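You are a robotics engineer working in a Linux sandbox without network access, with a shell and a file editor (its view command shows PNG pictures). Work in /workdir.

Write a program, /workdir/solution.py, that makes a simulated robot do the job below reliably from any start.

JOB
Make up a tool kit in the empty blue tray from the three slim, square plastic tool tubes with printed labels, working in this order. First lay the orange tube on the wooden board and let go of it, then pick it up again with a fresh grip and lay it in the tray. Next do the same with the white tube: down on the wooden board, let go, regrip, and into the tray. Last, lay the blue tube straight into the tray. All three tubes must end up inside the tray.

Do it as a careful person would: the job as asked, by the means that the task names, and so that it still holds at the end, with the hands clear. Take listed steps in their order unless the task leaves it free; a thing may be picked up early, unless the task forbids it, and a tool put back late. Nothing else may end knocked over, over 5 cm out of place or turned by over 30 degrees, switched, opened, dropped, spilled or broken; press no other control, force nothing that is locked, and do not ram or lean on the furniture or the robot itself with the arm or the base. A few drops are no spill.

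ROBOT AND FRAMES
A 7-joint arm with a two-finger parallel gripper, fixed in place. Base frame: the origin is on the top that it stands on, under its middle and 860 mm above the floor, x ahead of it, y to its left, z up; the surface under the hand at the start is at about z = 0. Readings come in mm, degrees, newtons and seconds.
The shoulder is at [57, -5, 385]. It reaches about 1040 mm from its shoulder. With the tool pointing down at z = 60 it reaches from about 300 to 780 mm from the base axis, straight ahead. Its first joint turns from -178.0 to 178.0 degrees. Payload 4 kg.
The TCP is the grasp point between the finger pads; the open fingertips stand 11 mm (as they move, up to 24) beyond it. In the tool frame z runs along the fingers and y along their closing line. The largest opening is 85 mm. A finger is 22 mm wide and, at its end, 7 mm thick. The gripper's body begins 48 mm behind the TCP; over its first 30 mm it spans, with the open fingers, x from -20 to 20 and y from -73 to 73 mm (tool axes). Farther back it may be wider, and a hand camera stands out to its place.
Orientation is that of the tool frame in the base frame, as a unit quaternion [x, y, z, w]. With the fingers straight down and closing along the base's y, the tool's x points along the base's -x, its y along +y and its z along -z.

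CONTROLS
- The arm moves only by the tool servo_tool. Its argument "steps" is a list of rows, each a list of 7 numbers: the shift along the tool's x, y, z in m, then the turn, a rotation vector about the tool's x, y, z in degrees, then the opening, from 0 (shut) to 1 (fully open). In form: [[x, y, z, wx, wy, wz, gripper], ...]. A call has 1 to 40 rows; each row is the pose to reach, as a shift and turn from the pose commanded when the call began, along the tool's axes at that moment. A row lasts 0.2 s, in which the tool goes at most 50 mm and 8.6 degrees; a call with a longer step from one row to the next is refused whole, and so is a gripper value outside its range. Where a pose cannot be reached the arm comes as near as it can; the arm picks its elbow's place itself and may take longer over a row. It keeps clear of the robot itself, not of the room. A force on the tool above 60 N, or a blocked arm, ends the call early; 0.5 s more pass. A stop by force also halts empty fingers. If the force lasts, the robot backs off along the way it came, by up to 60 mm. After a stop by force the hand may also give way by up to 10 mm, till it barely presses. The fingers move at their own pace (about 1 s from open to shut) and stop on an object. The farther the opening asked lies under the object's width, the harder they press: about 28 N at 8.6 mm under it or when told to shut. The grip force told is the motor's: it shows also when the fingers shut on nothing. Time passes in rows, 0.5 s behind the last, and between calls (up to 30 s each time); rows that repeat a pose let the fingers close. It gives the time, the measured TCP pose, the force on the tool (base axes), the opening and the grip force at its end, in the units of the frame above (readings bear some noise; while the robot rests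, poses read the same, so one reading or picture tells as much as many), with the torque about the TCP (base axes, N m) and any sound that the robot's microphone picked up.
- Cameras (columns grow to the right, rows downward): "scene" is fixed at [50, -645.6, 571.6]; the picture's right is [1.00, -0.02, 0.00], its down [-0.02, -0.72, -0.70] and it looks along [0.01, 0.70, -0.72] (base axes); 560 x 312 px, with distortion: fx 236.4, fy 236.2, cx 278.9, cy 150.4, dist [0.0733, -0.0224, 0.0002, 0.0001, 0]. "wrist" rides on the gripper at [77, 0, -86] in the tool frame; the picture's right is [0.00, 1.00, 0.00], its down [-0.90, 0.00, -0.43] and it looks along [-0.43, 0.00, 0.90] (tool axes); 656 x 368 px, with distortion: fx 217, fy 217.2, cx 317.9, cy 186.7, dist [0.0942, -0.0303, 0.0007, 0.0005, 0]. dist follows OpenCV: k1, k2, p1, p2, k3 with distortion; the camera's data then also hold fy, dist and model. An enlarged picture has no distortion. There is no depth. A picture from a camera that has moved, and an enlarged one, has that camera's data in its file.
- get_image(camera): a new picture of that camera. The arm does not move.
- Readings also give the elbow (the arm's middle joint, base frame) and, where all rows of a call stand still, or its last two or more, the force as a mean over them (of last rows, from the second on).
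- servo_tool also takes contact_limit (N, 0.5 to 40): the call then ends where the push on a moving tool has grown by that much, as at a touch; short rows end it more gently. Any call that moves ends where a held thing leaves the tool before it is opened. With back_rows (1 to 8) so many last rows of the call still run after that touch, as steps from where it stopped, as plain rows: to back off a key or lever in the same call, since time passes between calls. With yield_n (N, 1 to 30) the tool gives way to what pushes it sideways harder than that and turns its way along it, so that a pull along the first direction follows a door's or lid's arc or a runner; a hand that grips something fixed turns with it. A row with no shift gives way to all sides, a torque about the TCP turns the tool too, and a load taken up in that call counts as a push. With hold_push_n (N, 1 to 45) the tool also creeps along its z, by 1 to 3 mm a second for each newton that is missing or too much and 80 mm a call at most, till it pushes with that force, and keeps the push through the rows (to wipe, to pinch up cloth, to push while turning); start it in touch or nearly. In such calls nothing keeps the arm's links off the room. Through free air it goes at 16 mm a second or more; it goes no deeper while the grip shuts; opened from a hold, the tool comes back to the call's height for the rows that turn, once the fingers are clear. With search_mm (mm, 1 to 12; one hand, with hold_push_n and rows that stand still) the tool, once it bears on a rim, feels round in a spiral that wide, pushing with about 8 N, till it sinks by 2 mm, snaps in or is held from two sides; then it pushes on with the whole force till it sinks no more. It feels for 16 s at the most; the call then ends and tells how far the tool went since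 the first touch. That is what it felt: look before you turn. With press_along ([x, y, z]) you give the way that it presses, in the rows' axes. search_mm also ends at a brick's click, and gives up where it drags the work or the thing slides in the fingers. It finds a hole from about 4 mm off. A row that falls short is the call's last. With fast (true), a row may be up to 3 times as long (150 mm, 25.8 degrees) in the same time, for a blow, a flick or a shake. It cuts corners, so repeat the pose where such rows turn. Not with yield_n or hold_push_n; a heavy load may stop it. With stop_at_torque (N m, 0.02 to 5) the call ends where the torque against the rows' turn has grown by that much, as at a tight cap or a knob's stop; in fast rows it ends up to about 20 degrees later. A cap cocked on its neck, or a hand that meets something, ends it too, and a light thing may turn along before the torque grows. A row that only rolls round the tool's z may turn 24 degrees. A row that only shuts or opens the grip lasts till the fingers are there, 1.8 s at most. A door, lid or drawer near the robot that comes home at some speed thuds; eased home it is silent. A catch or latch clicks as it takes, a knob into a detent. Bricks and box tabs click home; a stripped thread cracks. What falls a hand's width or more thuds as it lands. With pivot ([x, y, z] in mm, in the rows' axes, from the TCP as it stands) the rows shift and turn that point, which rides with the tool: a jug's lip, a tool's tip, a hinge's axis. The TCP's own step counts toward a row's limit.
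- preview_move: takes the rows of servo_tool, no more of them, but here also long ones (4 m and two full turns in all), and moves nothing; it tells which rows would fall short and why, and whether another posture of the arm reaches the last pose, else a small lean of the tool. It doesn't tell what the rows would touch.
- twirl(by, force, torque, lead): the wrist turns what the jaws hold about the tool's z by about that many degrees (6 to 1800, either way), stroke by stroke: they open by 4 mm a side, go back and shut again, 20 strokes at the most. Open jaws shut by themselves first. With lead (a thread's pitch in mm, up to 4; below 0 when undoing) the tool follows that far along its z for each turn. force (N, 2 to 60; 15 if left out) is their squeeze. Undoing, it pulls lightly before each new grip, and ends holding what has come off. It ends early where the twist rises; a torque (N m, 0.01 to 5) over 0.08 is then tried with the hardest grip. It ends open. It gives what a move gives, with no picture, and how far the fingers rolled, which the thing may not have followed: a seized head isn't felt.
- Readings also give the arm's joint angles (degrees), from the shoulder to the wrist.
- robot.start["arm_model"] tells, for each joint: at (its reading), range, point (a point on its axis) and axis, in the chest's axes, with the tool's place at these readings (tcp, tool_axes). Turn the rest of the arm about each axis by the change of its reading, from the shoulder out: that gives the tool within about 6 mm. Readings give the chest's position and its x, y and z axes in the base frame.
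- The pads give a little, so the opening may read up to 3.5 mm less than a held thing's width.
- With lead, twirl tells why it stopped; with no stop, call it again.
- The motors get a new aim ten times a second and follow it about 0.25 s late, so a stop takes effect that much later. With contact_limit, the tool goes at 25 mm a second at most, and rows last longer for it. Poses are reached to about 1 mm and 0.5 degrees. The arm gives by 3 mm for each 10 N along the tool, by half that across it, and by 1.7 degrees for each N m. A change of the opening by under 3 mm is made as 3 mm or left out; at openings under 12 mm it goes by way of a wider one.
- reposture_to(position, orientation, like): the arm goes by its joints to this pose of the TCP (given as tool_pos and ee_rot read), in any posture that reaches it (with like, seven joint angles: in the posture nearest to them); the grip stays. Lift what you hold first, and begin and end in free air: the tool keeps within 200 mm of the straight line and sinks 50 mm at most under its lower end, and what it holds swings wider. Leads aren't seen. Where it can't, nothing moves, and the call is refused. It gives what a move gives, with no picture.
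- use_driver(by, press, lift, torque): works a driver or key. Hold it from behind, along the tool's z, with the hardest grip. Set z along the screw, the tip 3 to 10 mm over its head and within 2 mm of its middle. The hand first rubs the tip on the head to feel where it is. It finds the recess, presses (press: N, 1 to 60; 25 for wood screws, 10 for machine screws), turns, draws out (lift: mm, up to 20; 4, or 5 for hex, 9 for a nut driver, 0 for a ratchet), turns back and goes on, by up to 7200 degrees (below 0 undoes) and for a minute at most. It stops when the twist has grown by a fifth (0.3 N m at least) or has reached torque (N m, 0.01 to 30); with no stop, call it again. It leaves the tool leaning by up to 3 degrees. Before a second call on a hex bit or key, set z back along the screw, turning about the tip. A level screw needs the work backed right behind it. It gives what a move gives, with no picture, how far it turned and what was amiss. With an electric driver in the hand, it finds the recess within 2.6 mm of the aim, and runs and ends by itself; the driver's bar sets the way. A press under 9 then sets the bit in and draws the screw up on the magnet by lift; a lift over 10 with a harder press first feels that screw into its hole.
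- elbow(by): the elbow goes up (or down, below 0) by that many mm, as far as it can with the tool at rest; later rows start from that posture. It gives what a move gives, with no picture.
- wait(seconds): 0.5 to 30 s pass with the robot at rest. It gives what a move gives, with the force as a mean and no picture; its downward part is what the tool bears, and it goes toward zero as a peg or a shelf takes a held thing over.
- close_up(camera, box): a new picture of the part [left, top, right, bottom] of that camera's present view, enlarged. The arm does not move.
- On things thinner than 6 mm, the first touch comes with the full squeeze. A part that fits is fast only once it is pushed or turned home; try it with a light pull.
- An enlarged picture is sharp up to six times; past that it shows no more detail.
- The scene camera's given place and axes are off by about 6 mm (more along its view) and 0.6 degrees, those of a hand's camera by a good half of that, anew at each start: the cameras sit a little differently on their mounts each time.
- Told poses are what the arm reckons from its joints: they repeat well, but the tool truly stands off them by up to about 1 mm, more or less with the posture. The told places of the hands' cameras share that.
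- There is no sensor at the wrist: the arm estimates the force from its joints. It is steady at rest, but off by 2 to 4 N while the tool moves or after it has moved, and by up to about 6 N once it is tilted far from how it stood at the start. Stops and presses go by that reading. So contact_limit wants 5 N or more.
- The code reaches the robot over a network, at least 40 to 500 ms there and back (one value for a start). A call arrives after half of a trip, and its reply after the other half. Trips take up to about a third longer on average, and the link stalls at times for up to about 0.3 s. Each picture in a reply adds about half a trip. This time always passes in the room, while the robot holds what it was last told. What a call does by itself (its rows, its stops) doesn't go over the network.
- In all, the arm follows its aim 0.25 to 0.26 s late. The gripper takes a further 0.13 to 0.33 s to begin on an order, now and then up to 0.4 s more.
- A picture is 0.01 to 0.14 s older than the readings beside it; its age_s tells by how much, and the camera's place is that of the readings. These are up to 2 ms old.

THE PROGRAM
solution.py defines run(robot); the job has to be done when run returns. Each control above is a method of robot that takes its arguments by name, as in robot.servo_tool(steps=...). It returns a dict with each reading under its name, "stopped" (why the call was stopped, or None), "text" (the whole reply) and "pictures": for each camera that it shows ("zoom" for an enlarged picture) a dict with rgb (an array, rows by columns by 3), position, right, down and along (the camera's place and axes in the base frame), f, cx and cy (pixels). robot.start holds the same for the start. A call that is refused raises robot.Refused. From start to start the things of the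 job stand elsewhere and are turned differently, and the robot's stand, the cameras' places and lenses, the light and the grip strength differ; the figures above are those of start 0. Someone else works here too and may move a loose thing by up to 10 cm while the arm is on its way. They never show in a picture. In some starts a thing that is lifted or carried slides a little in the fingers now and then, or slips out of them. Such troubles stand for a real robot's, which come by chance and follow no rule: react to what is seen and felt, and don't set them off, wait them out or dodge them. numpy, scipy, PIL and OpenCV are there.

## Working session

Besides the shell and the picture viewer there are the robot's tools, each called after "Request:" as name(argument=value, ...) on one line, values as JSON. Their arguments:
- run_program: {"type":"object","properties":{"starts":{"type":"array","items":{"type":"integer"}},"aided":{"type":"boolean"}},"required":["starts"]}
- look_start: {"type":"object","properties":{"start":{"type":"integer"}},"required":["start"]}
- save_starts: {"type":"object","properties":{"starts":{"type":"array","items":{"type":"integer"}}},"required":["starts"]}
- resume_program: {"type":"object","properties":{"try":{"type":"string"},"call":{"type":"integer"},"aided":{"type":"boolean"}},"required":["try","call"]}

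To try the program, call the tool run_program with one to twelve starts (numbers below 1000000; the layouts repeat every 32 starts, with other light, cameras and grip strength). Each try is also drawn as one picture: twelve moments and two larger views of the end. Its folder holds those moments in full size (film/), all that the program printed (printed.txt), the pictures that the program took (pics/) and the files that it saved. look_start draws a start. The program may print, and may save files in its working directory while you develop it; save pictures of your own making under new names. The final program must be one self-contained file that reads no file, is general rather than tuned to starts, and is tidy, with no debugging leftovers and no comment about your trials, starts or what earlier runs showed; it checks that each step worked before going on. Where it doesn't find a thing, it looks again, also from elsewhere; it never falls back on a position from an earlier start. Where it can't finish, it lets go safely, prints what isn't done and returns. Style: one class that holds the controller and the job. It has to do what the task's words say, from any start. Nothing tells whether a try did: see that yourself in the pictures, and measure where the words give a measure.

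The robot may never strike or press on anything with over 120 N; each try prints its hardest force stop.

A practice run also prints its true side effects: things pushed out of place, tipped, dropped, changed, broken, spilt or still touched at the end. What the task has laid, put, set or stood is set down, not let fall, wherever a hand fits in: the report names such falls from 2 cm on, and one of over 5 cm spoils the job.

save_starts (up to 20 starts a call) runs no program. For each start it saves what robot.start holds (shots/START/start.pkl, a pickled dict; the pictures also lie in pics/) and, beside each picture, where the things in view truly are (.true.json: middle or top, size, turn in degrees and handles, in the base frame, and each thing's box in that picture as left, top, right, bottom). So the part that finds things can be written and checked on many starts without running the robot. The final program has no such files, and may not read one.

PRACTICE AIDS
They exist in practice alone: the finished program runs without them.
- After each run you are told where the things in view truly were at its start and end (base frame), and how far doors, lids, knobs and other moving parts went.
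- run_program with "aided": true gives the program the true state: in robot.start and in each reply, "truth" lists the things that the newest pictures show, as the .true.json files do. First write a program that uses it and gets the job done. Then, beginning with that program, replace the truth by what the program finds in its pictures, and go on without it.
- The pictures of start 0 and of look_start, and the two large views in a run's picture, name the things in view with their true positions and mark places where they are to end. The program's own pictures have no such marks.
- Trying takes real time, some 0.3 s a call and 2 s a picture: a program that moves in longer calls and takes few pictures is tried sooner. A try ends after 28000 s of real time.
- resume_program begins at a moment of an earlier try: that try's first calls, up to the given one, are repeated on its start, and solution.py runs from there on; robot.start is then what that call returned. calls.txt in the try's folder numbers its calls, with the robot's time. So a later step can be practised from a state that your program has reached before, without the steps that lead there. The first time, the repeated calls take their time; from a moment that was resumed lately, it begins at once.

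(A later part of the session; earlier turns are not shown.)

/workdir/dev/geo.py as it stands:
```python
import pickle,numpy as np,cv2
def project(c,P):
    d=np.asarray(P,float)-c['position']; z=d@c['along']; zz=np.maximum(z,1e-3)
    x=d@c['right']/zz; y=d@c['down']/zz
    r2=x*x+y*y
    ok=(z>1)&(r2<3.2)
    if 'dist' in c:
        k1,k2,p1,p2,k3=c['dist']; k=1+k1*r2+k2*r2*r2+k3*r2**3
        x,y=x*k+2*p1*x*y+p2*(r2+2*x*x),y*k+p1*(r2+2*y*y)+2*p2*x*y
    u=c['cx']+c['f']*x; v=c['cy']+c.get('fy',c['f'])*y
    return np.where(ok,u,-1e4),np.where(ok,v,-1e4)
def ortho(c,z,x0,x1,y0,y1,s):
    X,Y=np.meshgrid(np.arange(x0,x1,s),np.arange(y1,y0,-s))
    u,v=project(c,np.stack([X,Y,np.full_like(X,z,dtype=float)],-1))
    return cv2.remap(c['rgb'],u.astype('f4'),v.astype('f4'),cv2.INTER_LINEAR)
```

View /workdir/dev/v.png

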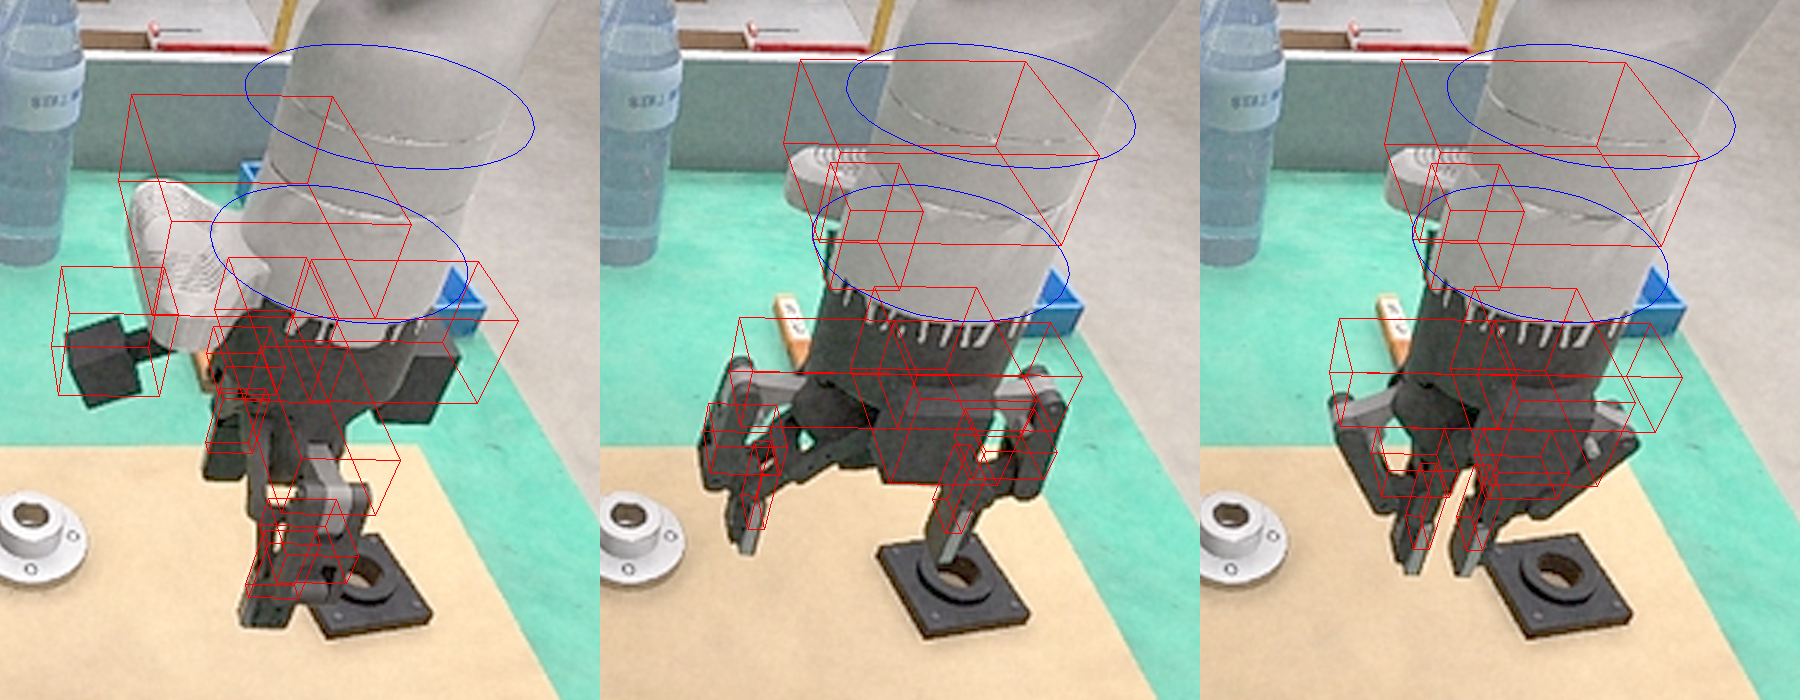

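```bash
cd /workdir; cat > solution.py <<'E'
import numpy as np, pickle
from scipy.spatial.transform import Rotation as Rot
def wrap(a): return (a+180)%360-180
class P:
    def __init__(s,r):
        s.r=r; s.st=r.start; s.g=1.0; s.log=[]
    def az(s,p): return np.degrees(np.arctan2(p[1],p[0]-60))
    def frame(s,q):
        a=np.radians(s.az(q)+q[3]); c,n=np.cos(a),np.sin(a)
        return Rot.from_rotvec([q[5],-q[4],0],degrees=True).as_matrix()@np.array([[c,n,0],[n,-c,0],[0,0,-1.]])
    def now(s):
        p=np.array(s.st['tool_pos']);R=Rot.from_quat(s.st['ee_rot']).as_matrix()
        z=R[:,2]; h=np.hypot(*z[:2]); l=z[:2]/max(h,1e-9)*np.degrees(np.arctan2(h,-z[2]))
        x=Rot.from_rotvec([l[1],-l[0],0],degrees=True).inv().apply(R[:,0])
        j=s.st['joint angles'][6]
        t=j+wrap(np.degrees(np.arctan2(x[1],x[0]))-s.az(p)-j)
        return np.r_[p,t,l],R
    def go(s,*qs):
        q0,R0=s.now(); rows=[]; a=q0
        for q in qs:
            q=np.array(q,float); d=q-a
            n=int(max(1,np.ceil(np.linalg.norm(d[:3])/42),np.ceil((abs(d[3])+abs(s.az(q)-s.az(a))*1.2+np.hypot(*d[4:]))/8)))
            for k in range(1,n+1):
                b=a+d*k/n
                rows.append([float(v) for v in(*(R0.T@(b[:3]-q0[:3])/1000),*Rot.from_matrix(R0.T@s.frame(b)).as_rotvec(degrees=True),s.g)])
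            a=q
        if len(rows)>39:
            s.go(*qs[:-1],(np.array(qs[-2]) if len(qs)>1 else q0)/2+np.array(qs[-1])/2) if len(qs)==1 else s.go(*qs[:-1]); return s.go(qs[-1])
        s.st=s.r.servo_tool(steps=rows+[rows[-1]])
        print(np.round(s.now()[0]-a,1),s.st['time'],s.st['joint angles'],s.st['elbow'],s.st['stopped'],[k for k in s.st if 'reach' in k])
    def view(s,az,r,z,lean,turn=0):
        u=np.array([np.cos(np.radians(az)),np.sin(np.radians(az))])
        return [60+r*u[0],r*u[1],z,turn,*(lean*u)]
    def pic(s,tag):
        z=s.r.get_image(camera='wrist'); s.log.append((tag,z['pictures']['wrist'],z.get('truth'),{k:v for k,v in s.st.items() if k not in('pictures','truth')}))
def run(robot):
    s=P(robot)
    q,_=s.now(); q[2]=380; s.go(q)
    s.go(s.view(s.az(q),480,400,12))
    a=s.az(q)
    while abs(a)>1:
        a=a-np.clip(a,-45,45); s.go(s.view(a,480,400,12))
    s.pic('ahead')
    b=[t for t in robot.start['truth'] if t['name']=='wooden board' and 'top' in t][0]['yaw']
    for a in(-30,5,30,50):
        s.go(s.view(b+a,480,400,12)); s.pic(a)
    if abs(robot.start['pictures']['scene']['position'][1]-497)<5:
        s.go(s.view(0,480,400,12))
        s.go([450,-100,450,-60,0,70]); s.pic('cam')
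    pickle.dump(s.log,open('log.pkl','wb'))
E
```

```text
(no output)
```

Request:
run_program(starts=[1,25], aided=true)

```text
start 1: the program ran to its end; ended at 24 s after 15 calls; force stops 0; side effects: none; picture: runs/005_start1/film.png
truly, at the start (base frame, mm): tool tube middle [441.0, 325.0, 9.0], turned -84.0 degrees; wooden board top [369.0, 50.0, 30.0], turned 0.0 degrees; blue parts tray top [616.0, 419.0, 4.0], turned -83.0 degrees; tool tube middle [397.0, -331.0, 9.0], turned 166.0 degrees; tool tube middle [590.0, -157.0, 9.0], turned -176.0 degrees; anodised end cover middle [479.0, 50.0, 41.0], turned 12.0 degrees
truly, at the end (base frame, mm): tool tube middle [441.0, 325.0, 9.0], turned -84.0 degrees; wooden board top [369.0, 50.0, 30.0], turned 0.0 degrees; blue parts tray top [616.0, 419.0, 4.0], turned -83.0 degrees; tool tube middle [397.0, -331.0, 9.0], turned 166.0 degrees; tool tube middle [590.0, -157.0, 9.0], turned -176.0 degrees; anodised end cover middle [479.0, 50.0, 41.0], turned 12.0 degrees
[-0.3 -0.2  0.   0.   0.1 -0.1] 1.1 [-17.2, 26.9, 24.9, 78.0, -11.3, 77.4, -137.8] [243.0, -63.0, 759.0] None []
[ 0.3 -0.3 -0.1  0.1 -0.2 -0. ] 5.9 [-34.6, 15.9, -2.7, 90.2, 1.0, 62.1, -0.6] [150.9, -70.1, 789.9] None []
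[ 1.   0.3  0.2 -0.3  0.   0.1] 8.1 [-13.6, 16.9, -18.0, 89.8, 6.4, 62.2, -5.9] [176.2, -33.9, 788.0] None []
[ 0.1 -0.4  0.3  0.2  0.3 -0.1] 10.3 [-33.5, 15.7, -4.2, 90.5, 1.2, 61.6, -0.8] [151.0, -67.0, 790.0] None []
[ 0.   0.6  0.1 -0.1 -0.4 -0.1] 12.7 [-10.0, 17.3, -20.2, 89.5, 7.6, 62.8, -6.5] [180.0, -26.9, 786.9] None []
[-0.3 -0.2  0.6 -0.1  0.1 -0.1] 14.7 [8.6, 18.0, -29.0, 89.7, 11.2, 62.7, -9.7] [187.1, 12.9, 786.0] None []
[-0.  -0.2  0.1 -0.   0.  -0. ] 16.4 [22.7, 19.6, -37.7, 89.5, 15.0, 63.3, -12.9] [189.1, 47.0, 782.9] None []
[ 1.6 -0.  -1.3 -0.1 -0.2  0.2] 19.3 [-12.3, 16.9, -15.9, 89.8, 5.4, 62.1, -4.7] [177.1, -31.0, 788.0] None []
[-0.4  0.5 -0.4 -0.  -0.1  0. ] 23.8 [-51.6, 41.4, -11.5, 77.2, -43.1, 111.2, -32.0] [227.8, -220.9, 701.1] None []

start 25: the program ran to its end; ended at 20 s after 13 calls; force stops 0; side effects: none; picture: runs/005_start25/film.png
truly, at the start (base frame, mm): tool tube middle [477.0, 334.0, 9.0], turned -100.0 degrees; wooden board top [368.0, 50.0, 30.0], turned 0.0 degrees; blue parts tray top [586.0, 343.0, 4.0], turned -177.0 degrees; tool tube middle [375.0, -254.0, 9.0], turned 21.0 degrees; tool tube middle [495.0, -145.0, 9.0], turned -167.0 degrees; lid middle [230.0, 382.0, 284.0], turned -2.0 degrees; lid middle [320.0, 400.0, 284.0], turned 50.0 degrees; lid middle [230.0, 475.0, 284.0], turned 100.0 degrees; lid middle [325.0, 495.0, 284.0], turned 150.0 degrees; water bottle middle [230.0, 381.0, 144.0], turned -2.0 degrees; water bottle middle [320.0, 400.0, 144.0], turned 50.0 degrees; water bottle middle [230.0, 475.0, 144.0], turned 100.0 degrees; water bottle middle [325.0, 495.0, 144.0], turned 150.0 degrees; aluminium block middle [70.0, 350.0, 20.0], turned 95.0 degrees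; water bottle middle [-30.0, 450.0, 144.0], turned -160.0 degrees; steel flange middle [268.0, 80.0, 46.0], turned 0.0 degrees
truly, at the end (base frame, mm): tool tube middle [477.0, 334.0, 9.0], turned -100.0 degrees; wooden board top [368.0, 50.0, 30.0], turned 0.0 degrees; blue parts tray top [586.0, 343.0, 4.0], turned -177.0 degrees; tool tube middle [375.0, -254.0, 9.0], turned 21.0 degrees; tool tube middle [495.0, -145.0, 9.0], turned -167.0 degrees; lid middle [320.0, 400.0, 284.0], turned 50.0 degrees; lid middle [325.0, 495.0, 284.0], turned 150.0 degrees; lid middle [230.0, 380.0, 284.0], turned -2.0 degrees; lid middle [230.0, 475.0, 284.0], turned 100.0 degrees; water bottle middle [320.0, 400.0, 144.0], turned 50.0 degrees; water bottle middle [325.0, 495.0, 144.0], turned 150.0 degrees; water bottle middle [230.0, 380.0, 144.0], turned -2.0 degrees; water bottle middle [230.0, 475.0, 144.0], turned 100.0 degrees; lid middle [-30.0, 450.0, 284.0], turned -160.0 degrees; parts tray middle [586.0, 343.0, 18.0], turned -177.0 degrees
[ 0.2 -0.5  0.5  0.1  0.   0.1] 1.4 [54.3, 18.6, -12.1, 89.3, 4.0, 72.5, 113.0] [142.0, 105.0, 783.8] None []
[ 0.3  0.8 -0.7  0.  -0.1 -0.2] 5.8 [69.2, 15.9, 7.9, 90.2, -2.7, 62.4, 2.6] [105.9, 107.1, 789.1] None []
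[-0.  -0.6  0.4  0.2  0.1 -0.1] 8.5 [39.0, 16.2, 27.7, 91.3, -9.6, 62.5, 9.0] [156.9, 71.0, 788.1] None []
[-0.9 -0.4 -0.9 -0.3 -0.2  0.3] 10.2 [26.4, 17.1, 36.1, 91.5, -13.3, 63.3, 12.0] [177.1, 51.1, 785.8] None []
[ 0.9 -0.5  0.6  0.1  0.1 -0.1] 12.7 [4.3, 18.8, 47.3, 91.5, -17.5, 64.1, 16.1] [200.0, 2.8, 781.9] None []
[-1.   1.4  0.3  0.1  0.2  0.1] 15.2 [29.9, 16.5, 33.3, 91.7, -11.6, 62.6, 10.8] [169.9, 55.9, 787.0] None []
[ 0.6  0.1 -0.8 -0.  -0.2 -0.3] 17.4 [47.6, 16.3, 23.6, 90.7, -8.0, 62.8, 7.4] [146.0, 85.1, 787.9] None []
[ 0.3 -0.1  0.5  0.   0.2  0.1] 19.4 [62.3, 15.6, 16.4, 91.0, -5.5, 61.9, 5.1] [117.9, 99.1, 790.1] None []
```

```bash
cd /workdir; python3 -c "
import pickle,cv2,numpy as np
A=pickle.load(open('runs/005_start1/log.pkl','rb'));B=pickle.load(open('runs/005_start25/log.pkl','rb'))
ims=[x[1]['rgb'][...,::-1] for x in [A[0],A[3],A[5],B[1],B[3],B[4]]]
cv2.imwrite('dev/v.png',np.vstack([np.hstack(ims[:3]),np.hstack(ims[3:6])]))
"
```

```text
(no output)
```

View /workdir/dev/v.png

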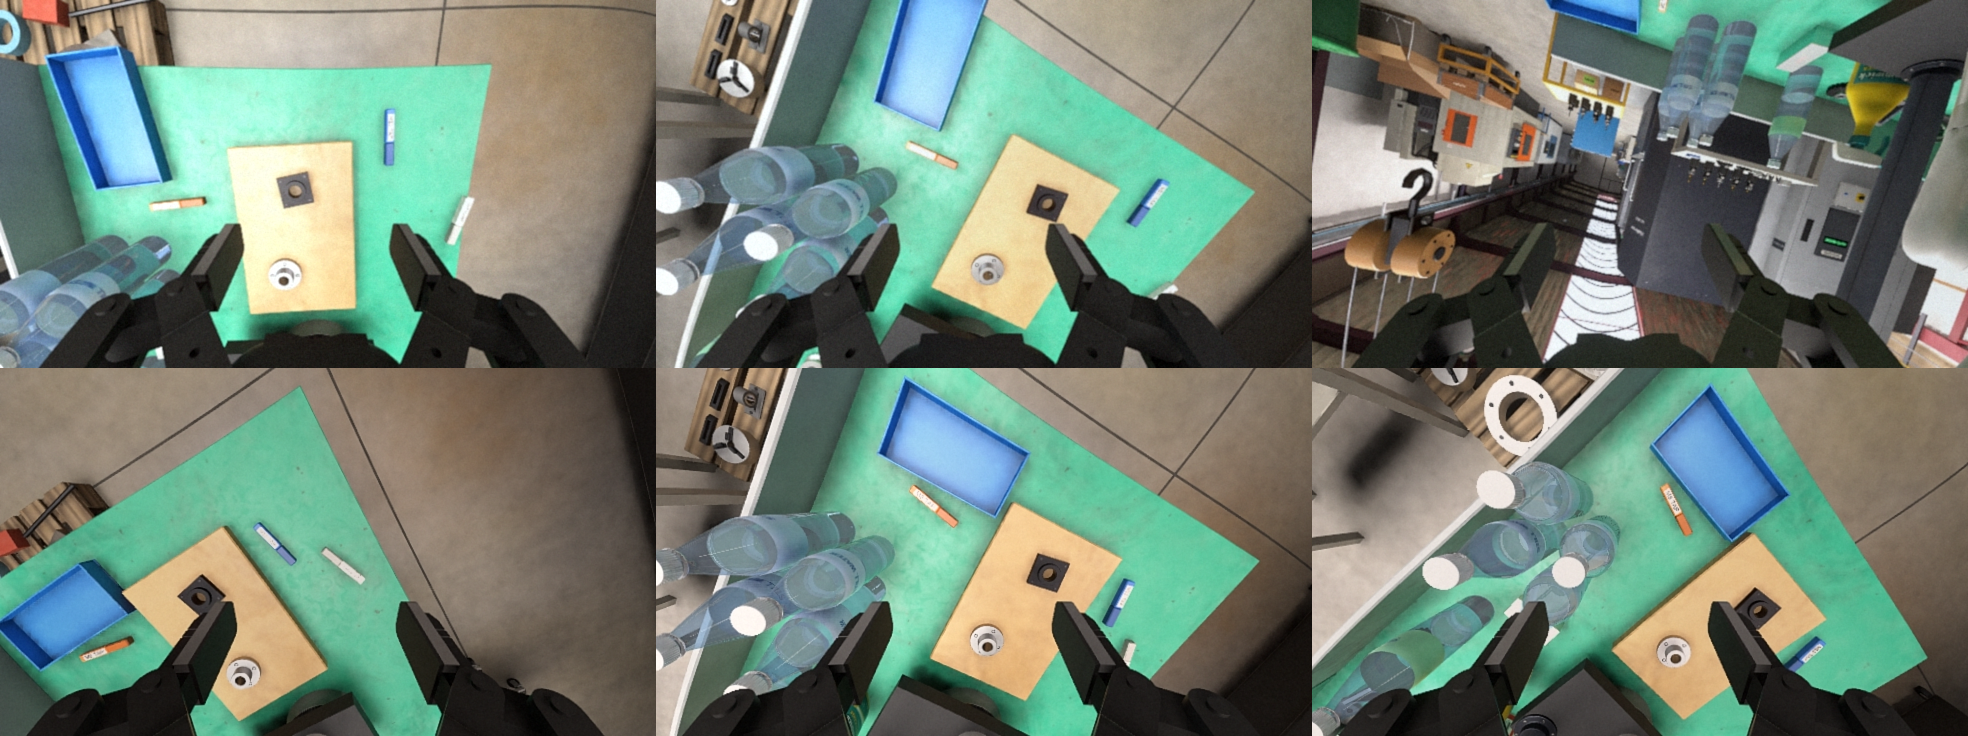

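```bash
cd /workdir; python3 - <<'E'
s=open('solution.py').read()
s=s[:s.index('def run(robot)')]+'''def run(robot):
    s=P(robot)
    s.log.append(('scene',robot.start['pictures']['scene'],robot.start['truth'],{}))
    s.log.append(('start',robot.start['pictures']['wrist'],robot.start['truth'],{}))
    q,_=s.now(); q[2]=380; s.go(q)
    s.go(s.view(s.az(q),470,450,12))
    b=s.az([t for t in robot.start['truth'] if t['name']=='wooden board' and 'top' in t][0]['top'])
    A=b+np.array([-38,-12,14,36,54,72])
    a=s.az(q)
    if abs(a-A[-1])<abs(a-A[0]): A=A[::-1]
    for t in A:
        while abs(a-t)>0.1:
            a=a-np.clip(a-t,-30,30); s.go(s.view(a,470,450,12))
        s.pic(round(t-b))
    pickle.dump(s.log,open('log.pkl','wb'))
'''
s=s.replace("        print(np.round","        if s.st['stopped'] or [k for k in s.st if 'reach' in k]: print(np.round")
open('solution.py','w').write(s)
E
```

```text
(no output)
```

Request:
run_program(starts=[32,33,34,35,38,40,42,45,55,57,60,61], aided=true)

```text
start 32: the program ran to its end; ended at 21 s after 14 calls; force stops 0; side effects: none; picture: runs/006_start32/film.png
truly, at the start (base frame, mm): tool tube middle [376.0, 267.0, 9.0], turned -179.0 degrees; wooden board top [350.0, 50.0, 30.0], turned 0.0 degrees; blue parts tray top [601.0, 473.0, 4.0], turned -89.0 degrees; tool tube middle [324.0, -279.0, 9.0], turned -105.0 degrees; tool tube middle [569.0, -251.0, 9.0], turned -173.0 degrees; anodised end cover middle [460.0, 50.0, 41.0], turned 12.0 degrees; wooden board middle [350.0, 50.0, 15.0], turned 3.0 degrees; steel flange middle [250.0, 80.0, 46.0], turned 0.0 degrees
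truly, at the end (base frame, mm): tool tube middle [376.0, 267.0, 9.0], turned -179.0 degrees; wooden board top [350.0, 50.0, 30.0], turned 0.0 degrees; blue parts tray top [601.0, 473.0, 4.0], turned -89.0 degrees; tool tube middle [324.0, -279.0, 9.0], turned -105.0 degrees; tool tube middle [569.0, -251.0, 9.0], turned -173.0 degrees; lid middle [230.0, 475.0, 284.0], turned 100.0 degrees; lid middle [230.0, 380.0, 284.0], turned 0.0 degrees; lid middle [-30.0, 450.0, 284.0], turned -160.0 degrees; lid middle [325.0, 495.0, 284.0], turned 150.0 degrees; lid middle [320.0, 400.0, 284.0], turned 50.0 degrees; water bottle middle [230.0, 475.0, 144.0], turned 100.0 degrees; water bottle middle [230.0, 380.0, 144.0], turned 0.0 degrees; water bottle middle [-30.0, 450.0, 144.0], turned -160.0 degrees; water bottle middle [325.0, 495.0, 144.0], turned 150.0 degrees; water bottle middle [320.0, 400.0, 144.0], turned 50.0 degrees; aluminium block middle [70.0, 350.0, 20.0], turned 95.0 degrees

start 33: the program ran to its end; ended at 22 s after 15 calls; force stops 0; side effects: none; picture: runs/006_start33/film.png
truly, at the start (base frame, mm): tool tube middle [441.0, 325.0, 9.0], turned -84.0 degrees; wooden board top [369.0, 50.0, 30.0], turned 0.0 degrees; blue parts tray top [616.0, 419.0, 4.0], turned -83.0 degrees; tool tube middle [397.0, -331.0, 9.0], turned 166.0 degrees; tool tube middle [590.0, -157.0, 9.0], turned -176.0 degrees; anodised end cover middle [479.0, 50.0, 41.0], turned 12.0 degrees; wooden board middle [369.0, 50.0, 15.0], turned 3.0 degrees; steel flange middle [269.0, 80.0, 46.0], turned 0.0 degrees; lid middle [320.0, 400.0, 284.0], turned 50.0 degrees; water bottle middle [320.0, 400.0, 144.0], turned 50.0 degrees; lid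 middle [230.0, 380.0, 284.0], turned 0.0 degrees; water bottle middle [230.0, 380.0, 144.0], turned 0.0 degrees; lid middle [325.0, 495.0, 284.0], turned 150.0 degrees; parts tray middle [616.0, 419.0, 18.0], turned -83.0 degrees; water bottle middle [325.0, 495.0, 144.0], turned 150.0 degrees; lid middle [230.0, 475.0, 284.0], turned 100.0 degrees
truly, at the end (base frame, mm): tool tube middle [441.0, 325.0, 9.0], turned -84.0 degrees; wooden board top [369.0, 50.0, 30.0], turned 0.0 degrees; blue parts tray top [616.0, 419.0, 4.0], turned -83.0 degrees; tool tube middle [397.0, -331.0, 9.0], turned 166.0 degrees; tool tube middle [590.0, -157.0, 9.0], turned -176.0 degrees; lid middle [230.0, 475.0, 284.0], turned 100.0 degrees; lid middle [230.0, 380.0, 284.0], turned 0.0 degrees; lid middle [-30.0, 450.0, 284.0], turned -160.0 degrees; lid middle [325.0, 495.0, 284.0], turned 150.0 degrees; lid middle [320.0, 400.0, 284.0], turned 50.0 degrees; water bottle middle [230.0, 475.0, 144.0], turned 100.0 degrees; water bottle middle [230.0, 380.0, 144.0], turned 0.0 degrees; water bottle middle [-30.0, 450.0, 144.0], turned -160.0 degrees; water bottle middle [325.0, 495.0, 144.0], turned 150.0 degrees; water bottle middle [320.0, 400.0, 144.0], turned 50.0 degrees; aluminium block middle [70.0, 350.0, 20.0], turned 95.0 degrees

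start 34: the program ran to its end; ended at 18 s after 14 calls; force stops 0; side effects: none; picture: runs/006_start34/film.png
truly, at the start (base frame, mm): tool tube middle [371.0, 365.0, 9.0], turned -97.0 degrees; wooden board top [350.0, -59.0, 30.0], turned 0.0 degrees; blue parts tray top [581.0, 404.0, 4.0], turned 174.0 degrees; tool tube middle [303.0, -288.0, 9.0], turned -33.0 degrees; tool tube middle [582.0, -296.0, 9.0], turned 13.0 degrees; lid middle [270.0, 400.0, 284.0], turned 50.0 degrees; lid middle [275.0, 495.0, 284.0], turned 150.0 degrees; water bottle middle [270.0, 400.0, 144.0], turned 50.0 degrees; water bottle middle [275.0, 495.0, 144.0], turned 150.0 degrees; lid middle [180.0, 380.0, 284.0], turned 0.0 degrees; water bottle middle [180.0, 380.0, 144.0], turned 0.0 degrees; water bottle middle [180.0, 475.0, 144.0], turned 100.0 degrees; parts tray middle [581.0, 404.0, 18.0], turned 174.0 degrees; water bottle middle [-80.0, 450.0, 144.0], turned -160.0 degrees
truly, at the end (base frame, mm): tool tube middle [371.0, 365.0, 9.0], turned -97.0 degrees; wooden board top [350.0, -59.0, 30.0], turned 0.0 degrees; blue parts tray top [581.0, 404.0, 4.0], turned 174.0 degrees; tool tube middle [303.0, -288.0, 9.0], turned -33.0 degrees; tool tube middle [582.0, -296.0, 9.0], turned 13.0 degrees

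start 35: the program ran to its end; ended at 18 s after 14 calls; force stops 0; side effects: none; picture: runs/006_start35/film.png
truly, at the start (base frame, mm): tool tube middle [455.0, -78.0, 9.0], turned -176.0 degrees; wooden board top [250.0, -245.0, 30.0], turned -45.0 degrees; blue parts tray top [639.0, -105.0, 4.0], turned 139.0 degrees; tool tube middle [62.0, -342.0, 9.0], turned -37.0 degrees; tool tube middle [272.0, -585.0, 9.0], turned 123.0 degrees; anodised end cover middle [328.0, -322.0, 41.0], turned -33.0 degrees; wooden board middle [250.0, -245.0, 15.0], turned -42.0 degrees; steel flange middle [201.0, -153.0, 46.0], turned -45.0 degrees
truly, at the end (base frame, mm): tool tube middle [455.0, -78.0, 9.0], turned -176.0 degrees; wooden board top [250.0, -245.0, 30.0], turned -45.0 degrees; blue parts tray top [639.0, -105.0, 4.0], turned 139.0 degrees; tool tube middle [62.0, -342.0, 9.0], turned -37.0 degrees; tool tube middle [272.0, -585.0, 9.0], turned 123.0 degrees; lid middle [544.0, 156.0, 284.0], turned 105.0 degrees; lid middle [463.0, 209.0, 284.0], turned 55.0 degrees; lid middle [474.0, 92.0, 284.0], turned 5.0 degrees; lid middle [396.0, 142.0, 284.0], turned -45.0 degrees; water bottle middle [544.0, 156.0, 144.0], turned 105.0 degrees; water bottle middle [463.0, 209.0, 144.0], turned 55.0 degrees; water bottle middle [474.0, 92.0, 144.0], turned 5.0 degrees; water bottle middle [396.0, 142.0, 144.0], turned -45.0 degrees; lid middle [261.0, 375.0, 284.0], turned 155.0 degrees

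start 38: the program ran to its end; ended at 20 s after 15 calls; force stops 0; side effects: none; picture: runs/006_start38/film.png
truly, at the start (base frame, mm): tool tube middle [463.0, 368.0, 9.0], turned -90.0 degrees; wooden board top [400.0, 84.0, 30.0], turned 0.0 degrees; blue parts tray top [636.0, 331.0, 4.0], turned -87.0 degrees; tool tube middle [375.0, -262.0, 9.0], turned 125.0 degrees; tool tube middle [525.0, -156.0, 9.0], turned -133.0 degrees; lid middle [320.0, 400.0, 284.0], turned 50.0 degrees; lid middle [230.0, 380.0, 284.0], turned 0.0 degrees; water bottle middle [320.0, 400.0, 144.0], turned 50.0 degrees; lid middle [325.0, 495.0, 284.0], turned 150.0 degrees; water bottle middle [230.0, 380.0, 144.0], turned 0.0 degrees; anodised end cover middle [510.0, 84.0, 41.0], turned 12.0 degrees; steel flange middle [300.0, 114.0, 46.0], turned 0.0 degrees; wooden board middle [400.0, 84.0, 15.0], turned 3.0 degrees; lid middle [230.0, 475.0, 284.0], turned 100.0 degrees; water bottle middle [325.0, 495.0, 144.0], turned 150.0 degrees; water bottle middle [230.0, 475.0, 144.0], turned 100.0 degrees
truly, at the end (base frame, mm): tool tube middle [463.0, 368.0, 9.0], turned -90.0 degrees; wooden board top [400.0, 84.0, 30.0], turned 0.0 degrees; blue parts tray top [636.0, 331.0, 4.0], turned -87.0 degrees; tool tube middle [375.0, -262.0, 9.0], turned 125.0 degrees; tool tube middle [525.0, -156.0, 9.0], turned -133.0 degrees
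truly, parts that move: spray bottle trigger turns from 0 (shut) to 20 (open) degrees: -0 at the start, -0 to -0 on the way, -0 at the end

start 40: the program ran to its end; ended at 23 s after 15 calls; force stops 0; side effects: none; picture: runs/006_start40/film.png
truly, at the start (base frame, mm): tool tube middle [202.0, 431.0, 9.0], turned -135.0 degrees; wooden board top [321.0, 245.0, 30.0], turned 45.0 degrees; blue parts tray top [127.0, 726.0, 4.0], turned 124.0 degrees; tool tube middle [417.0, 74.0, 9.0], turned -126.0 degrees; tool tube middle [583.0, 332.0, 9.0], turned -46.0 degrees; anodised end cover middle [399.0, 322.0, 41.0], turned 57.0 degrees; wooden board middle [321.0, 245.0, 15.0], turned 48.0 degrees; steel flange middle [229.0, 195.0, 46.0], turned 45.0 degrees
truly, at the end (base frame, mm): tool tube middle [202.0, 431.0, 9.0], turned -135.0 degrees; wooden board top [321.0, 245.0, 30.0], turned 45.0 degrees; blue parts tray top [127.0, 726.0, 4.0], turned 124.0 degrees; tool tube middle [417.0, 74.0, 9.0], turned -126.0 degrees; tool tube middle [583.0, 332.0, 9.0], turned -46.0 degrees; lid middle [-106.0, 431.0, 284.0], turned 45.0 degrees; lid middle [-173.0, 499.0, 284.0], turned 145.0 degrees; lid middle [-57.0, 509.0, 284.0], turned 95.0 degrees; lid middle [-120.0, 580.0, 284.0], turned -165.0 degrees; lid middle [-339.0, 297.0, 284.0], turned -115.0 degrees; water bottle middle [-106.0, 431.0, 144.0], turned 45.0 degrees; water bottle middle [-173.0, 499.0, 144.0], turned 145.0 degrees; water bottle middle [-57.0, 509.0, 144.0], turned 95.0 degrees; water bottle middle [-120.0, 580.0, 144.0], turned -165.0 degrees; water bottle middle [-339.0, 297.0, 144.0], turned -115.0 degrees

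start 42: the program ran to its end; ended at 23 s after 15 calls; force stops 0; side effects: none; picture: runs/006_start42/film.png
truly, at the start (base frame, mm): tool tube middle [52.0, 554.0, 9.0], turned 155.0 degrees; wooden board top [303.0, 263.0, 30.0], turned 45.0 degrees; blue parts tray top [167.0, 660.0, 4.0], turned 39.0 degrees; tool tube middle [447.0, 48.0, 9.0], turned 131.0 degrees; tool tube middle [604.0, 249.0, 9.0], turned 110.0 degrees; water bottle middle [-56.0, 509.0, 144.0], turned 95.0 degrees; water bottle middle [-106.0, 431.0, 144.0], turned 45.0 degrees; parts tray middle [167.0, 660.0, 18.0], turned 39.0 degrees; steel flange middle [211.0, 214.0, 46.0], turned 45.0 degrees; water bottle middle [-120.0, 580.0, 144.0], turned -165.0 degrees; anodised end cover middle [380.0, 341.0, 41.0], turned 57.0 degrees; wooden board middle [303.0, 263.0, 15.0], turned 48.0 degrees; water bottle middle [-173.0, 499.0, 144.0], turned 145.0 degrees; aluminium block middle [-198.0, 297.0, 20.0], turned 140.0 degrees
truly, at the end (base frame, mm): tool tube middle [52.0, 554.0, 9.0], turned 155.0 degrees; wooden board top [303.0, 263.0, 30.0], turned 45.0 degrees; blue parts tray top [167.0, 660.0, 4.0], turned 39.0 degrees; tool tube middle [447.0, 48.0, 9.0], turned 131.0 degrees; tool tube middle [604.0, 249.0, 9.0], turned 110.0 degrees

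start 45: the program ran to its end; ended at 18 s after 14 calls; force stops 0; side effects: none; picture: runs/006_start45/film.png
truly, at the start (base frame, mm): tool tube middle [427.0, 300.0, 9.0], turned 90.0 degrees; wooden board top [367.0, 50.0, 30.0], turned 0.0 degrees; blue parts tray top [625.0, 337.0, 4.0], turned 76.0 degrees; tool tube middle [376.0, -288.0, 9.0], turned -100.0 degrees; tool tube middle [512.0, -171.0, 9.0], turned -168.0 degrees; anodised end cover middle [477.0, 50.0, 41.0], turned 12.0 degrees; wooden board middle [367.0, 50.0, 15.0], turned 3.0 degrees; steel flange middle [267.0, 80.0, 46.0], turned 0.0 degrees
truly, at the end (base frame, mm): tool tube middle [427.0, 300.0, 9.0], turned 90.0 degrees; wooden board top [367.0, 50.0, 30.0], turned 0.0 degrees; blue parts tray top [625.0, 337.0, 4.0], turned 76.0 degrees; tool tube middle [376.0, -288.0, 9.0], turned -100.0 degrees; tool tube middle [512.0, -171.0, 9.0], turned -168.0 degrees; lid middle [230.0, 475.0, 284.0], turned 100.0 degrees; lid middle [230.0, 380.0, 284.0], turned 0.0 degrees; lid middle [-30.0, 450.0, 284.0], turned -160.0 degrees; lid middle [325.0, 495.0, 284.0], turned 150.0 degrees; lid middle [320.0, 400.0, 284.0], turned 50.0 degrees; water bottle middle [230.0, 475.0, 144.0], turned 100.0 degrees; water bottle middle [230.0, 380.0, 144.0], turned 0.0 degrees; water bottle middle [-30.0, 450.0, 144.0], turned -160.0 degrees; water bottle middle [325.0, 495.0, 144.0], turned 150.0 degrees; water bottle middle [320.0, 400.0, 144.0], turned 50.0 degrees; aluminium block middle [70.0, 350.0, 20.0], turned 95.0 degrees

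start 55: the program ran to its end; ended at 19 s after 15 calls; force stops 0; side effects: none; picture: runs/006_start55/film.png
truly, at the start (base frame, mm): tool tube middle [470.0, 401.0, 9.0], turned -95.0 degrees; wooden board top [400.0, 94.0, 30.0], turned 0.0 degrees; blue parts tray top [581.0, 402.0, 4.0], turned -6.0 degrees; tool tube middle [329.0, -264.0, 9.0], turned -36.0 degrees; tool tube middle [520.0, -143.0, 9.0], turned -101.0 degrees; lid middle [320.0, 400.0, 284.0], turned 50.0 degrees; lid middle [230.0, 380.0, 284.0], turned 0.0 degrees; lid middle [230.0, 475.0, 284.0], turned 100.0 degrees; lid middle [325.0, 495.0, 284.0], turned 150.0 degrees; water bottle middle [320.0, 400.0, 144.0], turned 50.0 degrees; water bottle middle [230.0, 380.0, 144.0], turned 0.0 degrees; water bottle middle [230.0, 475.0, 144.0], turned 100.0 degrees; water bottle middle [325.0, 495.0, 144.0], turned 150.0 degrees; steel flange middle [300.0, 124.0, 46.0], turned 0.0 degrees; aluminium block middle [70.0, 350.0, 20.0], turned 95.0 degrees; water bottle middle [-30.0, 450.0, 144.0], turned -160.0 degrees
truly, at the end (base frame, mm): tool tube middle [470.0, 401.0, 9.0], turned -95.0 degrees; wooden board top [400.0, 94.0, 30.0], turned 0.0 degrees; blue parts tray top [581.0, 402.0, 4.0], turned -6.0 degrees; tool tube middle [329.0, -264.0, 9.0], turned -36.0 degrees; tool tube middle [520.0, -143.0, 9.0], turned -101.0 degrees

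start 57: the program ran to its end; ended at 22 s after 14 calls; force stops 0; side effects: none; picture: runs/006_start57/film.png
truly, at the start (base frame, mm): tool tube middle [477.0, 334.0, 9.0], turned -100.0 degrees; wooden board top [368.0, 50.0, 30.0], turned 0.0 degrees; blue parts tray top [586.0, 343.0, 4.0], turned -177.0 degrees; tool tube middle [375.0, -254.0, 9.0], turned 21.0 degrees; tool tube middle [495.0, -145.0, 9.0], turned -167.0 degrees; anodised end cover middle [478.0, 50.0, 41.0], turned 12.0 degrees; wooden board middle [368.0, 50.0, 15.0], turned 3.0 degrees; steel flange middle [268.0, 80.0, 46.0], turned 0.0 degrees
truly, at the end (base frame, mm): tool tube middle [477.0, 334.0, 9.0], turned -100.0 degrees; wooden board top [368.0, 50.0, 30.0], turned 0.0 degrees; blue parts tray top [586.0, 343.0, 4.0], turned -177.0 degrees; tool tube middle [375.0, -254.0, 9.0], turned 21.0 degrees; tool tube middle [495.0, -145.0, 9.0], turned -167.0 degrees; lid middle [230.0, 475.0, 284.0], turned 100.0 degrees; lid middle [230.0, 380.0, 284.0], turned 0.0 degrees; lid middle [-30.0, 450.0, 284.0], turned -160.0 degrees; lid middle [325.0, 495.0, 284.0], turned 150.0 degrees; lid middle [320.0, 400.0, 284.0], turned 50.0 degrees; water bottle middle [230.0, 475.0, 144.0], turned 100.0 degrees; water bottle middle [230.0, 380.0, 144.0], turned 0.0 degrees; water bottle middle [-30.0, 450.0, 144.0], turned -160.0 degrees; water bottle middle [325.0, 495.0, 144.0], turned 150.0 degrees; water bottle middle [320.0, 400.0, 144.0], turned 50.0 degrees; aluminium block middle [70.0, 350.0, 20.0], turned 95.0 degrees

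start 60: the program ran to its end; ended at 20 s after 15 calls; force stops 0; side effects: none; picture: runs/006_start60/film.png
truly, at the start (base frame, mm): tool tube middle [403.0, 264.0, 9.0], turned 41.0 degrees; wooden board top [348.0, 50.0, 30.0], turned 0.0 degrees; blue parts tray top [616.0, 405.0, 4.0], turned 118.0 degrees; tool tube middle [384.0, -266.0, 9.0], turned -55.0 degrees; tool tube middle [503.0, -163.0, 9.0], turned -137.0 degrees; lid middle [320.0, 400.0, 284.0], turned 50.0 degrees; lid middle [230.0, 380.0, 284.0], turned 0.0 degrees; lid middle [325.0, 495.0, 284.0], turned 150.0 degrees; water bottle middle [320.0, 400.0, 144.0], turned 50.0 degrees; lid middle [230.0, 475.0, 284.0], turned 100.0 degrees; water bottle middle [230.0, 380.0, 144.0], turned 0.0 degrees; water bottle middle [325.0, 495.0, 144.0], turned 150.0 degrees; anodised end cover middle [458.0, 50.0, 41.0], turned 12.0 degrees; water bottle middle [230.0, 475.0, 144.0], turned 100.0 degrees; parts tray middle [616.0, 405.0, 18.0], turned 118.0 degrees; wooden board middle [348.0, 50.0, 15.0], turned 3.0 degrees
truly, at the end (base frame, mm): tool tube middle [403.0, 264.0, 9.0], turned 41.0 degrees; wooden board top [348.0, 50.0, 30.0], turned 0.0 degrees; blue parts tray top [616.0, 405.0, 4.0], turned 118.0 degrees; tool tube middle [384.0, -266.0, 9.0], turned -55.0 degrees; tool tube middle [503.0, -163.0, 9.0], turned -137.0 degrees

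start 61: the program ran to its end; ended at 21 s after 15 calls; force stops 0; side effects: none; picture: runs/006_start61/film.png
truly, at the start (base frame, mm): tool tube middle [472.0, 361.0, 9.0], turned -158.0 degrees; wooden board top [427.0, 50.0, 30.0], turned 0.0 degrees; blue parts tray top [657.0, 370.0, 4.0], turned 0.0 degrees; tool tube middle [351.0, -150.0, 9.0], turned 21.0 degrees; tool tube middle [577.0, -174.0, 9.0], turned -30.0 degrees; anodised end cover middle [537.0, 50.0, 41.0], turned 12.0 degrees; wooden board middle [427.0, 50.0, 15.0], turned 3.0 degrees; lid middle [320.0, 400.0, 284.0], turned 50.0 degrees; steel flange middle [327.0, 80.0, 46.0], turned 0.0 degrees; water bottle middle [320.0, 400.0, 144.0], turned 50.0 degrees; parts tray middle [657.0, 370.0, 18.0], turned 0.0 degrees; lid middle [230.0, 380.0, 284.0], turned 0.0 degrees; water bottle middle [230.0, 380.0, 144.0], turned 0.0 degrees; lid middle [325.0, 495.0, 284.0], turned 150.0 degrees; water bottle middle [325.0, 495.0, 144.0], turned 150.0 degrees; water bottle middle [230.0, 475.0, 144.0], turned 100.0 degrees
truly, at the end (base frame, mm): tool tube middle [472.0, 361.0, 9.0], turned -158.0 degrees; wooden board top [427.0, 50.0, 30.0], turned 0.0 degrees; blue parts tray top [657.0, 370.0, 4.0], turned 0.0 degrees; tool tube middle [351.0, -150.0, 9.0], turned 21.0 degrees; tool tube middle [577.0, -174.0, 9.0], turned -30.0 degrees; lid middle [230.0, 475.0, 284.0], turned 100.0 degrees; lid middle [230.0, 380.0, 284.0], turned 0.0 degrees; lid middle [-30.0, 450.0, 284.0], turned -160.0 degrees; lid middle [325.0, 495.0, 284.0], turned 150.0 degrees; lid middle [320.0, 400.0, 284.0], turned 50.0 degrees; water bottle middle [230.0, 475.0, 144.0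], turned 100.0 degrees; water bottle middle [230.0, 380.0, 144.0], turned 0.0 degrees; water bottle middle [-30.0, 450.0, 144.0], turned -160.0 degrees; water bottle middle [325.0, 495.0, 144.0], turned 150.0 degrees; water bottle middle [320.0, 400.0, 144.0], turned 50.0 degrees
```

```bash
cd /workdir; cat > dev/data.py <<'E'
import pickle,glob,json,re,numpy as np
def layout(s):
    s%=32; W={'tubes':[],'lids':[]}
    for c in('scene','wrist'):
        for t in json.load(open(f'shots/{s}/pics/000_{c}.true.json'))['things']:
            if t['name']=='tool tube':
                v=[*t['centre'],t['yaw']]
                if v not in W['tubes']: W['tubes'].append(v)
            if t['name']=='wooden board' and 'top' in t: W['board']=[*t['top'],t['yaw']+3]; W['rot']=t['yaw']
            if t['name']=='blue parts tray': W['tray']=[*t['top'],t['yaw']]
    W['tubes']=dict(zip(('orange','white','blue'),W['tubes']))
    a=np.radians(W['rot']);R=np.array([[np.cos(a),-np.sin(a)],[np.sin(a),np.cos(a)]])
    dx=-50 if s==2 else 0
    W['lids']=[R@np.array(p)+[dx,0] for p in((320,400),(230,380),(325,495),(230,475),(-30,450))]
    if s==3: W['lids']=[np.array(p) for p in((474,92),(396,142),(544,156),(463,209),(261,375))]
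    W['R']=R
    W['wall']=(W['lids'][0]+R@[0,150],R@[0,1.])
    W['things']=[np.array(W['board'][:2])+R@p for p in([-100,30],[110,0])]
    return W
def surveys():
    for f in sorted(glob.glob('runs/006_start*/log.pkl')):
        s=int(re.search(r'start(\d+)',f).group(1)); yield s,pickle.load(open(f,'rb'))
def shots():
    for s in range(32): yield s,pickle.load(open(f'shots/{s}/start.pkl','rb'))['pictures']
E
cat > dev/t3.py <<'E'
import sys; sys.path.insert(0,'dev')
from geo import *; from data import *
import matplotlib
E
cat > dev/t3.py <<'E'
import sys; sys.path.insert(0,'dev')
from geo import *; from data import *
def samp(c,o,pts,z):
    a=np.radians(o[3]);R=np.array([[np.cos(a),-np.sin(a)],[np.sin(a),np.cos(a)]])
    P=np.array(pts)@R.T+o[:2];u,v=project(c,np.c_[P,np.full(len(P),z)])
    if u.min()<2 or v.min()<2 or u.max()>652 or v.max()>220: return None
    return np.median(c['rgb'][np.int32(v+.5),np.int32(u+.5)],0)
rows=[]
def hs(x):
    if x is None: return '      -      '
    h=cv2.cvtColor(np.float32(x/255)[None,None],cv2.COLOR_RGB2HSV)[0,0]; return f'{h[0]:4.0f} {h[1]:.2f} {h[2]:.2f}'
pics=[(s,p['wrist']) for s,p in shots()]+[(s,L[k][1]) for s,L in surveys() for k in (4,)]
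print('    table          board          tray           orange         white          blue')
for s,c in pics:
    W=layout(s);b=W['board']
    o=[samp(c,b,[(240,y) for y in range(-100,100,10)],0),samp(c,b,[(175,y) for y in range(-100,100,10)],30),samp(c,W['tray'],[(x,y) for x in(-20,0,20) for y in(-50,0,50)],4)]
    for k in('orange','white','blue'):
        e=[samp(c,W['tubes'][k],[(sg*x,y) for x in(20,30,40) for y in(-2,0,2)],16) for sg in(1,-1)]
        e=[x for x in e if x is not None]
        o.append(min(e,key=lambda x:x.min()) if len(e)==2 else None)
    print(f'{s:2d}',' |'.join(hs(x) for x in o))
E
python3 dev/t3.py
```

```text
    table          board          tray           orange         white          blue
 0       -       |  32 0.39 0.76 |      -       |  28 0.42 0.51 |      -       |      -      
 1  158 0.50 0.87 |  49 0.26 0.94 |      -       |      -       | 100 0.01 0.96 | 219 0.49 0.85
 2       -       |  33 0.29 0.81 |      -       |  19 0.55 0.74 |      -       |      -      
 3  150 0.46 0.64 |  36 0.41 0.83 |      -       |  23 0.56 0.82 |      -       | 219 0.52 0.64
 4  156 0.43 0.73 |  33 0.38 0.95 | 209 0.65 1.00 |  20 0.53 0.95 |      -       | 221 0.56 0.61
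 5  145 0.38 0.92 |  56 0.28 1.00 | 200 0.50 1.00 |  27 0.66 0.98 |  54 0.08 1.00 | 228 0.33 0.80
 6       -       |      -       |      -       |  21 0.45 1.00 |      -       | 220 0.64 0.84
 7  161 0.51 0.70 |  30 0.40 0.89 | 209 0.63 0.99 |  22 0.69 0.95 |      -       | 220 0.59 0.59
 8       -       |      -       | 211 0.68 0.99 |  20 0.59 0.81 |      -       |      -      
 9  158 0.50 0.69 |  32 0.41 0.92 | 211 0.63 0.96 |  18 0.53 0.90 |  24 0.07 0.87 | 223 0.38 0.71
10       -       |      -       | 210 0.65 0.97 |  22 0.54 0.83 |      -       |      -      
11       -       |      -       |      -       |  22 0.74 0.73 |      -       |      -      
12  156 0.58 0.56 |  35 0.47 0.74 |      -       |  22 0.52 0.80 |      -       | 216 0.57 0.48
13       -       |      -       |      -       |  19 0.63 0.77 |      -       |      -      
14  160 0.58 0.65 |  36 0.41 0.82 | 211 0.64 0.89 |  23 0.56 0.69 |      -       | 216 0.67 0.65
15  157 0.51 0.68 |  36 0.41 0.89 |      -       |      -       |  39 0.06 0.89 | 219 0.41 0.70
16  156 0.51 0.57 |  35 0.41 0.70 | 210 0.68 0.80 |  21 0.66 0.65 |      -       | 221 0.50 0.56
17  165 0.48 0.68 |  33 0.33 0.84 | 213 0.66 0.96 |      -       |      -       | 225 0.40 0.71
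18       -       |      -       |      -       |      -       |      -       |      -      
19  155 0.50 0.79 |  38 0.39 0.95 |      -       |      -       |  56 0.07 0.81 | 220 0.39 0.70
20  157 0.46 0.94 |  55 0.25 1.00 |      -       |  25 0.64 1.00 |  40 0.06 1.00 | 221 0.39 0.83
21  151 0.44 0.63 |  34 0.43 0.82 | 210 0.66 0.85 |  20 0.63 0.76 |      -       |      -      
22       -       |      -       |      -       |  20 0.63 0.66 |      -       |      -      
23  158 0.52 0.92 |  58 0.27 1.00 | 193 0.41 1.00 |  27 0.42 1.00 |      -       | 221 0.49 0.95
24       -       |  37 0.47 1.00 |      -       |  21 0.64 0.90 |      -       |      -      
25       -       |      -       |      -       |      -       |      -       |      -      
26       -       |      -       |      -       |  21 0.60 0.85 |      -       |      -      
27       -       |      -       |      -       |      -       |  30 0.05 0.72 |      -      
28       -       |      -       |      -       |  18 0.55 0.72 |      -       |      -      
29       -       |      -       |      -       |      -       |      -       |      -      
30  158 0.56 0.64 |  33 0.44 0.85 | 209 0.64 1.00 |  19 0.46 0.94 |      -       | 220 0.63 0.61
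31  154 0.47 0.76 |  35 0.41 0.99 | 208 0.69 1.00 |  22 0.69 0.92 |      -       | 223 0.47 0.66
32  155 0.41 0.95 |  48 0.25 1.00 | 200 0.37 1.00 |  24 0.41 1.00 |      -       | 220 0.44 0.85
33  164 0.51 0.86 |  40 0.31 0.98 | 199 0.43 1.00 |  20 0.35 1.00 |      -       | 221 0.53 0.83
34  164 0.47 0.74 |  36 0.31 0.91 | 210 0.53 1.00 |  19 0.48 0.87 |      -       |      -      
35  162 0.44 0.87 |  41 0.29 1.00 | 203 0.41 1.00 |  22 0.51 0.99 |      -       | 218 0.50 0.90
38  156 0.50 0.79 |  46 0.31 0.89 | 206 0.50 0.97 |  24 0.46 0.87 |      -       |      -      
40  161 0.48 0.74 |  37 0.35 0.92 | 210 0.55 0.98 |  20 0.52 0.91 |      -       | 220 0.47 0.74
42  162 0.51 0.63 |  33 0.38 0.80 | 214 0.55 1.00 |  18 0.46 0.79 |      -       |      -      
45  158 0.46 0.66 |  34 0.40 0.80 | 212 0.44 0.97 |  19 0.43 0.86 |      -       |      -      
55  156 0.50 0.78 |  36 0.39 1.00 | 209 0.53 1.00 |  21 0.58 0.97 |      -       |      -      
57  161 0.51 0.59 |  36 0.38 0.72 | 212 0.52 0.84 |  19 0.43 0.75 |      -       |      -      
60  158 0.53 0.68 |      -       | 212 0.54 0.92 |  21 0.54 0.76 |      -       |      -      
61  158 0.49 0.71 |  36 0.37 0.88 | 209 0.48 0.92 |  20 0.44 0.88 |      -       | 217 0.47 0.66
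```

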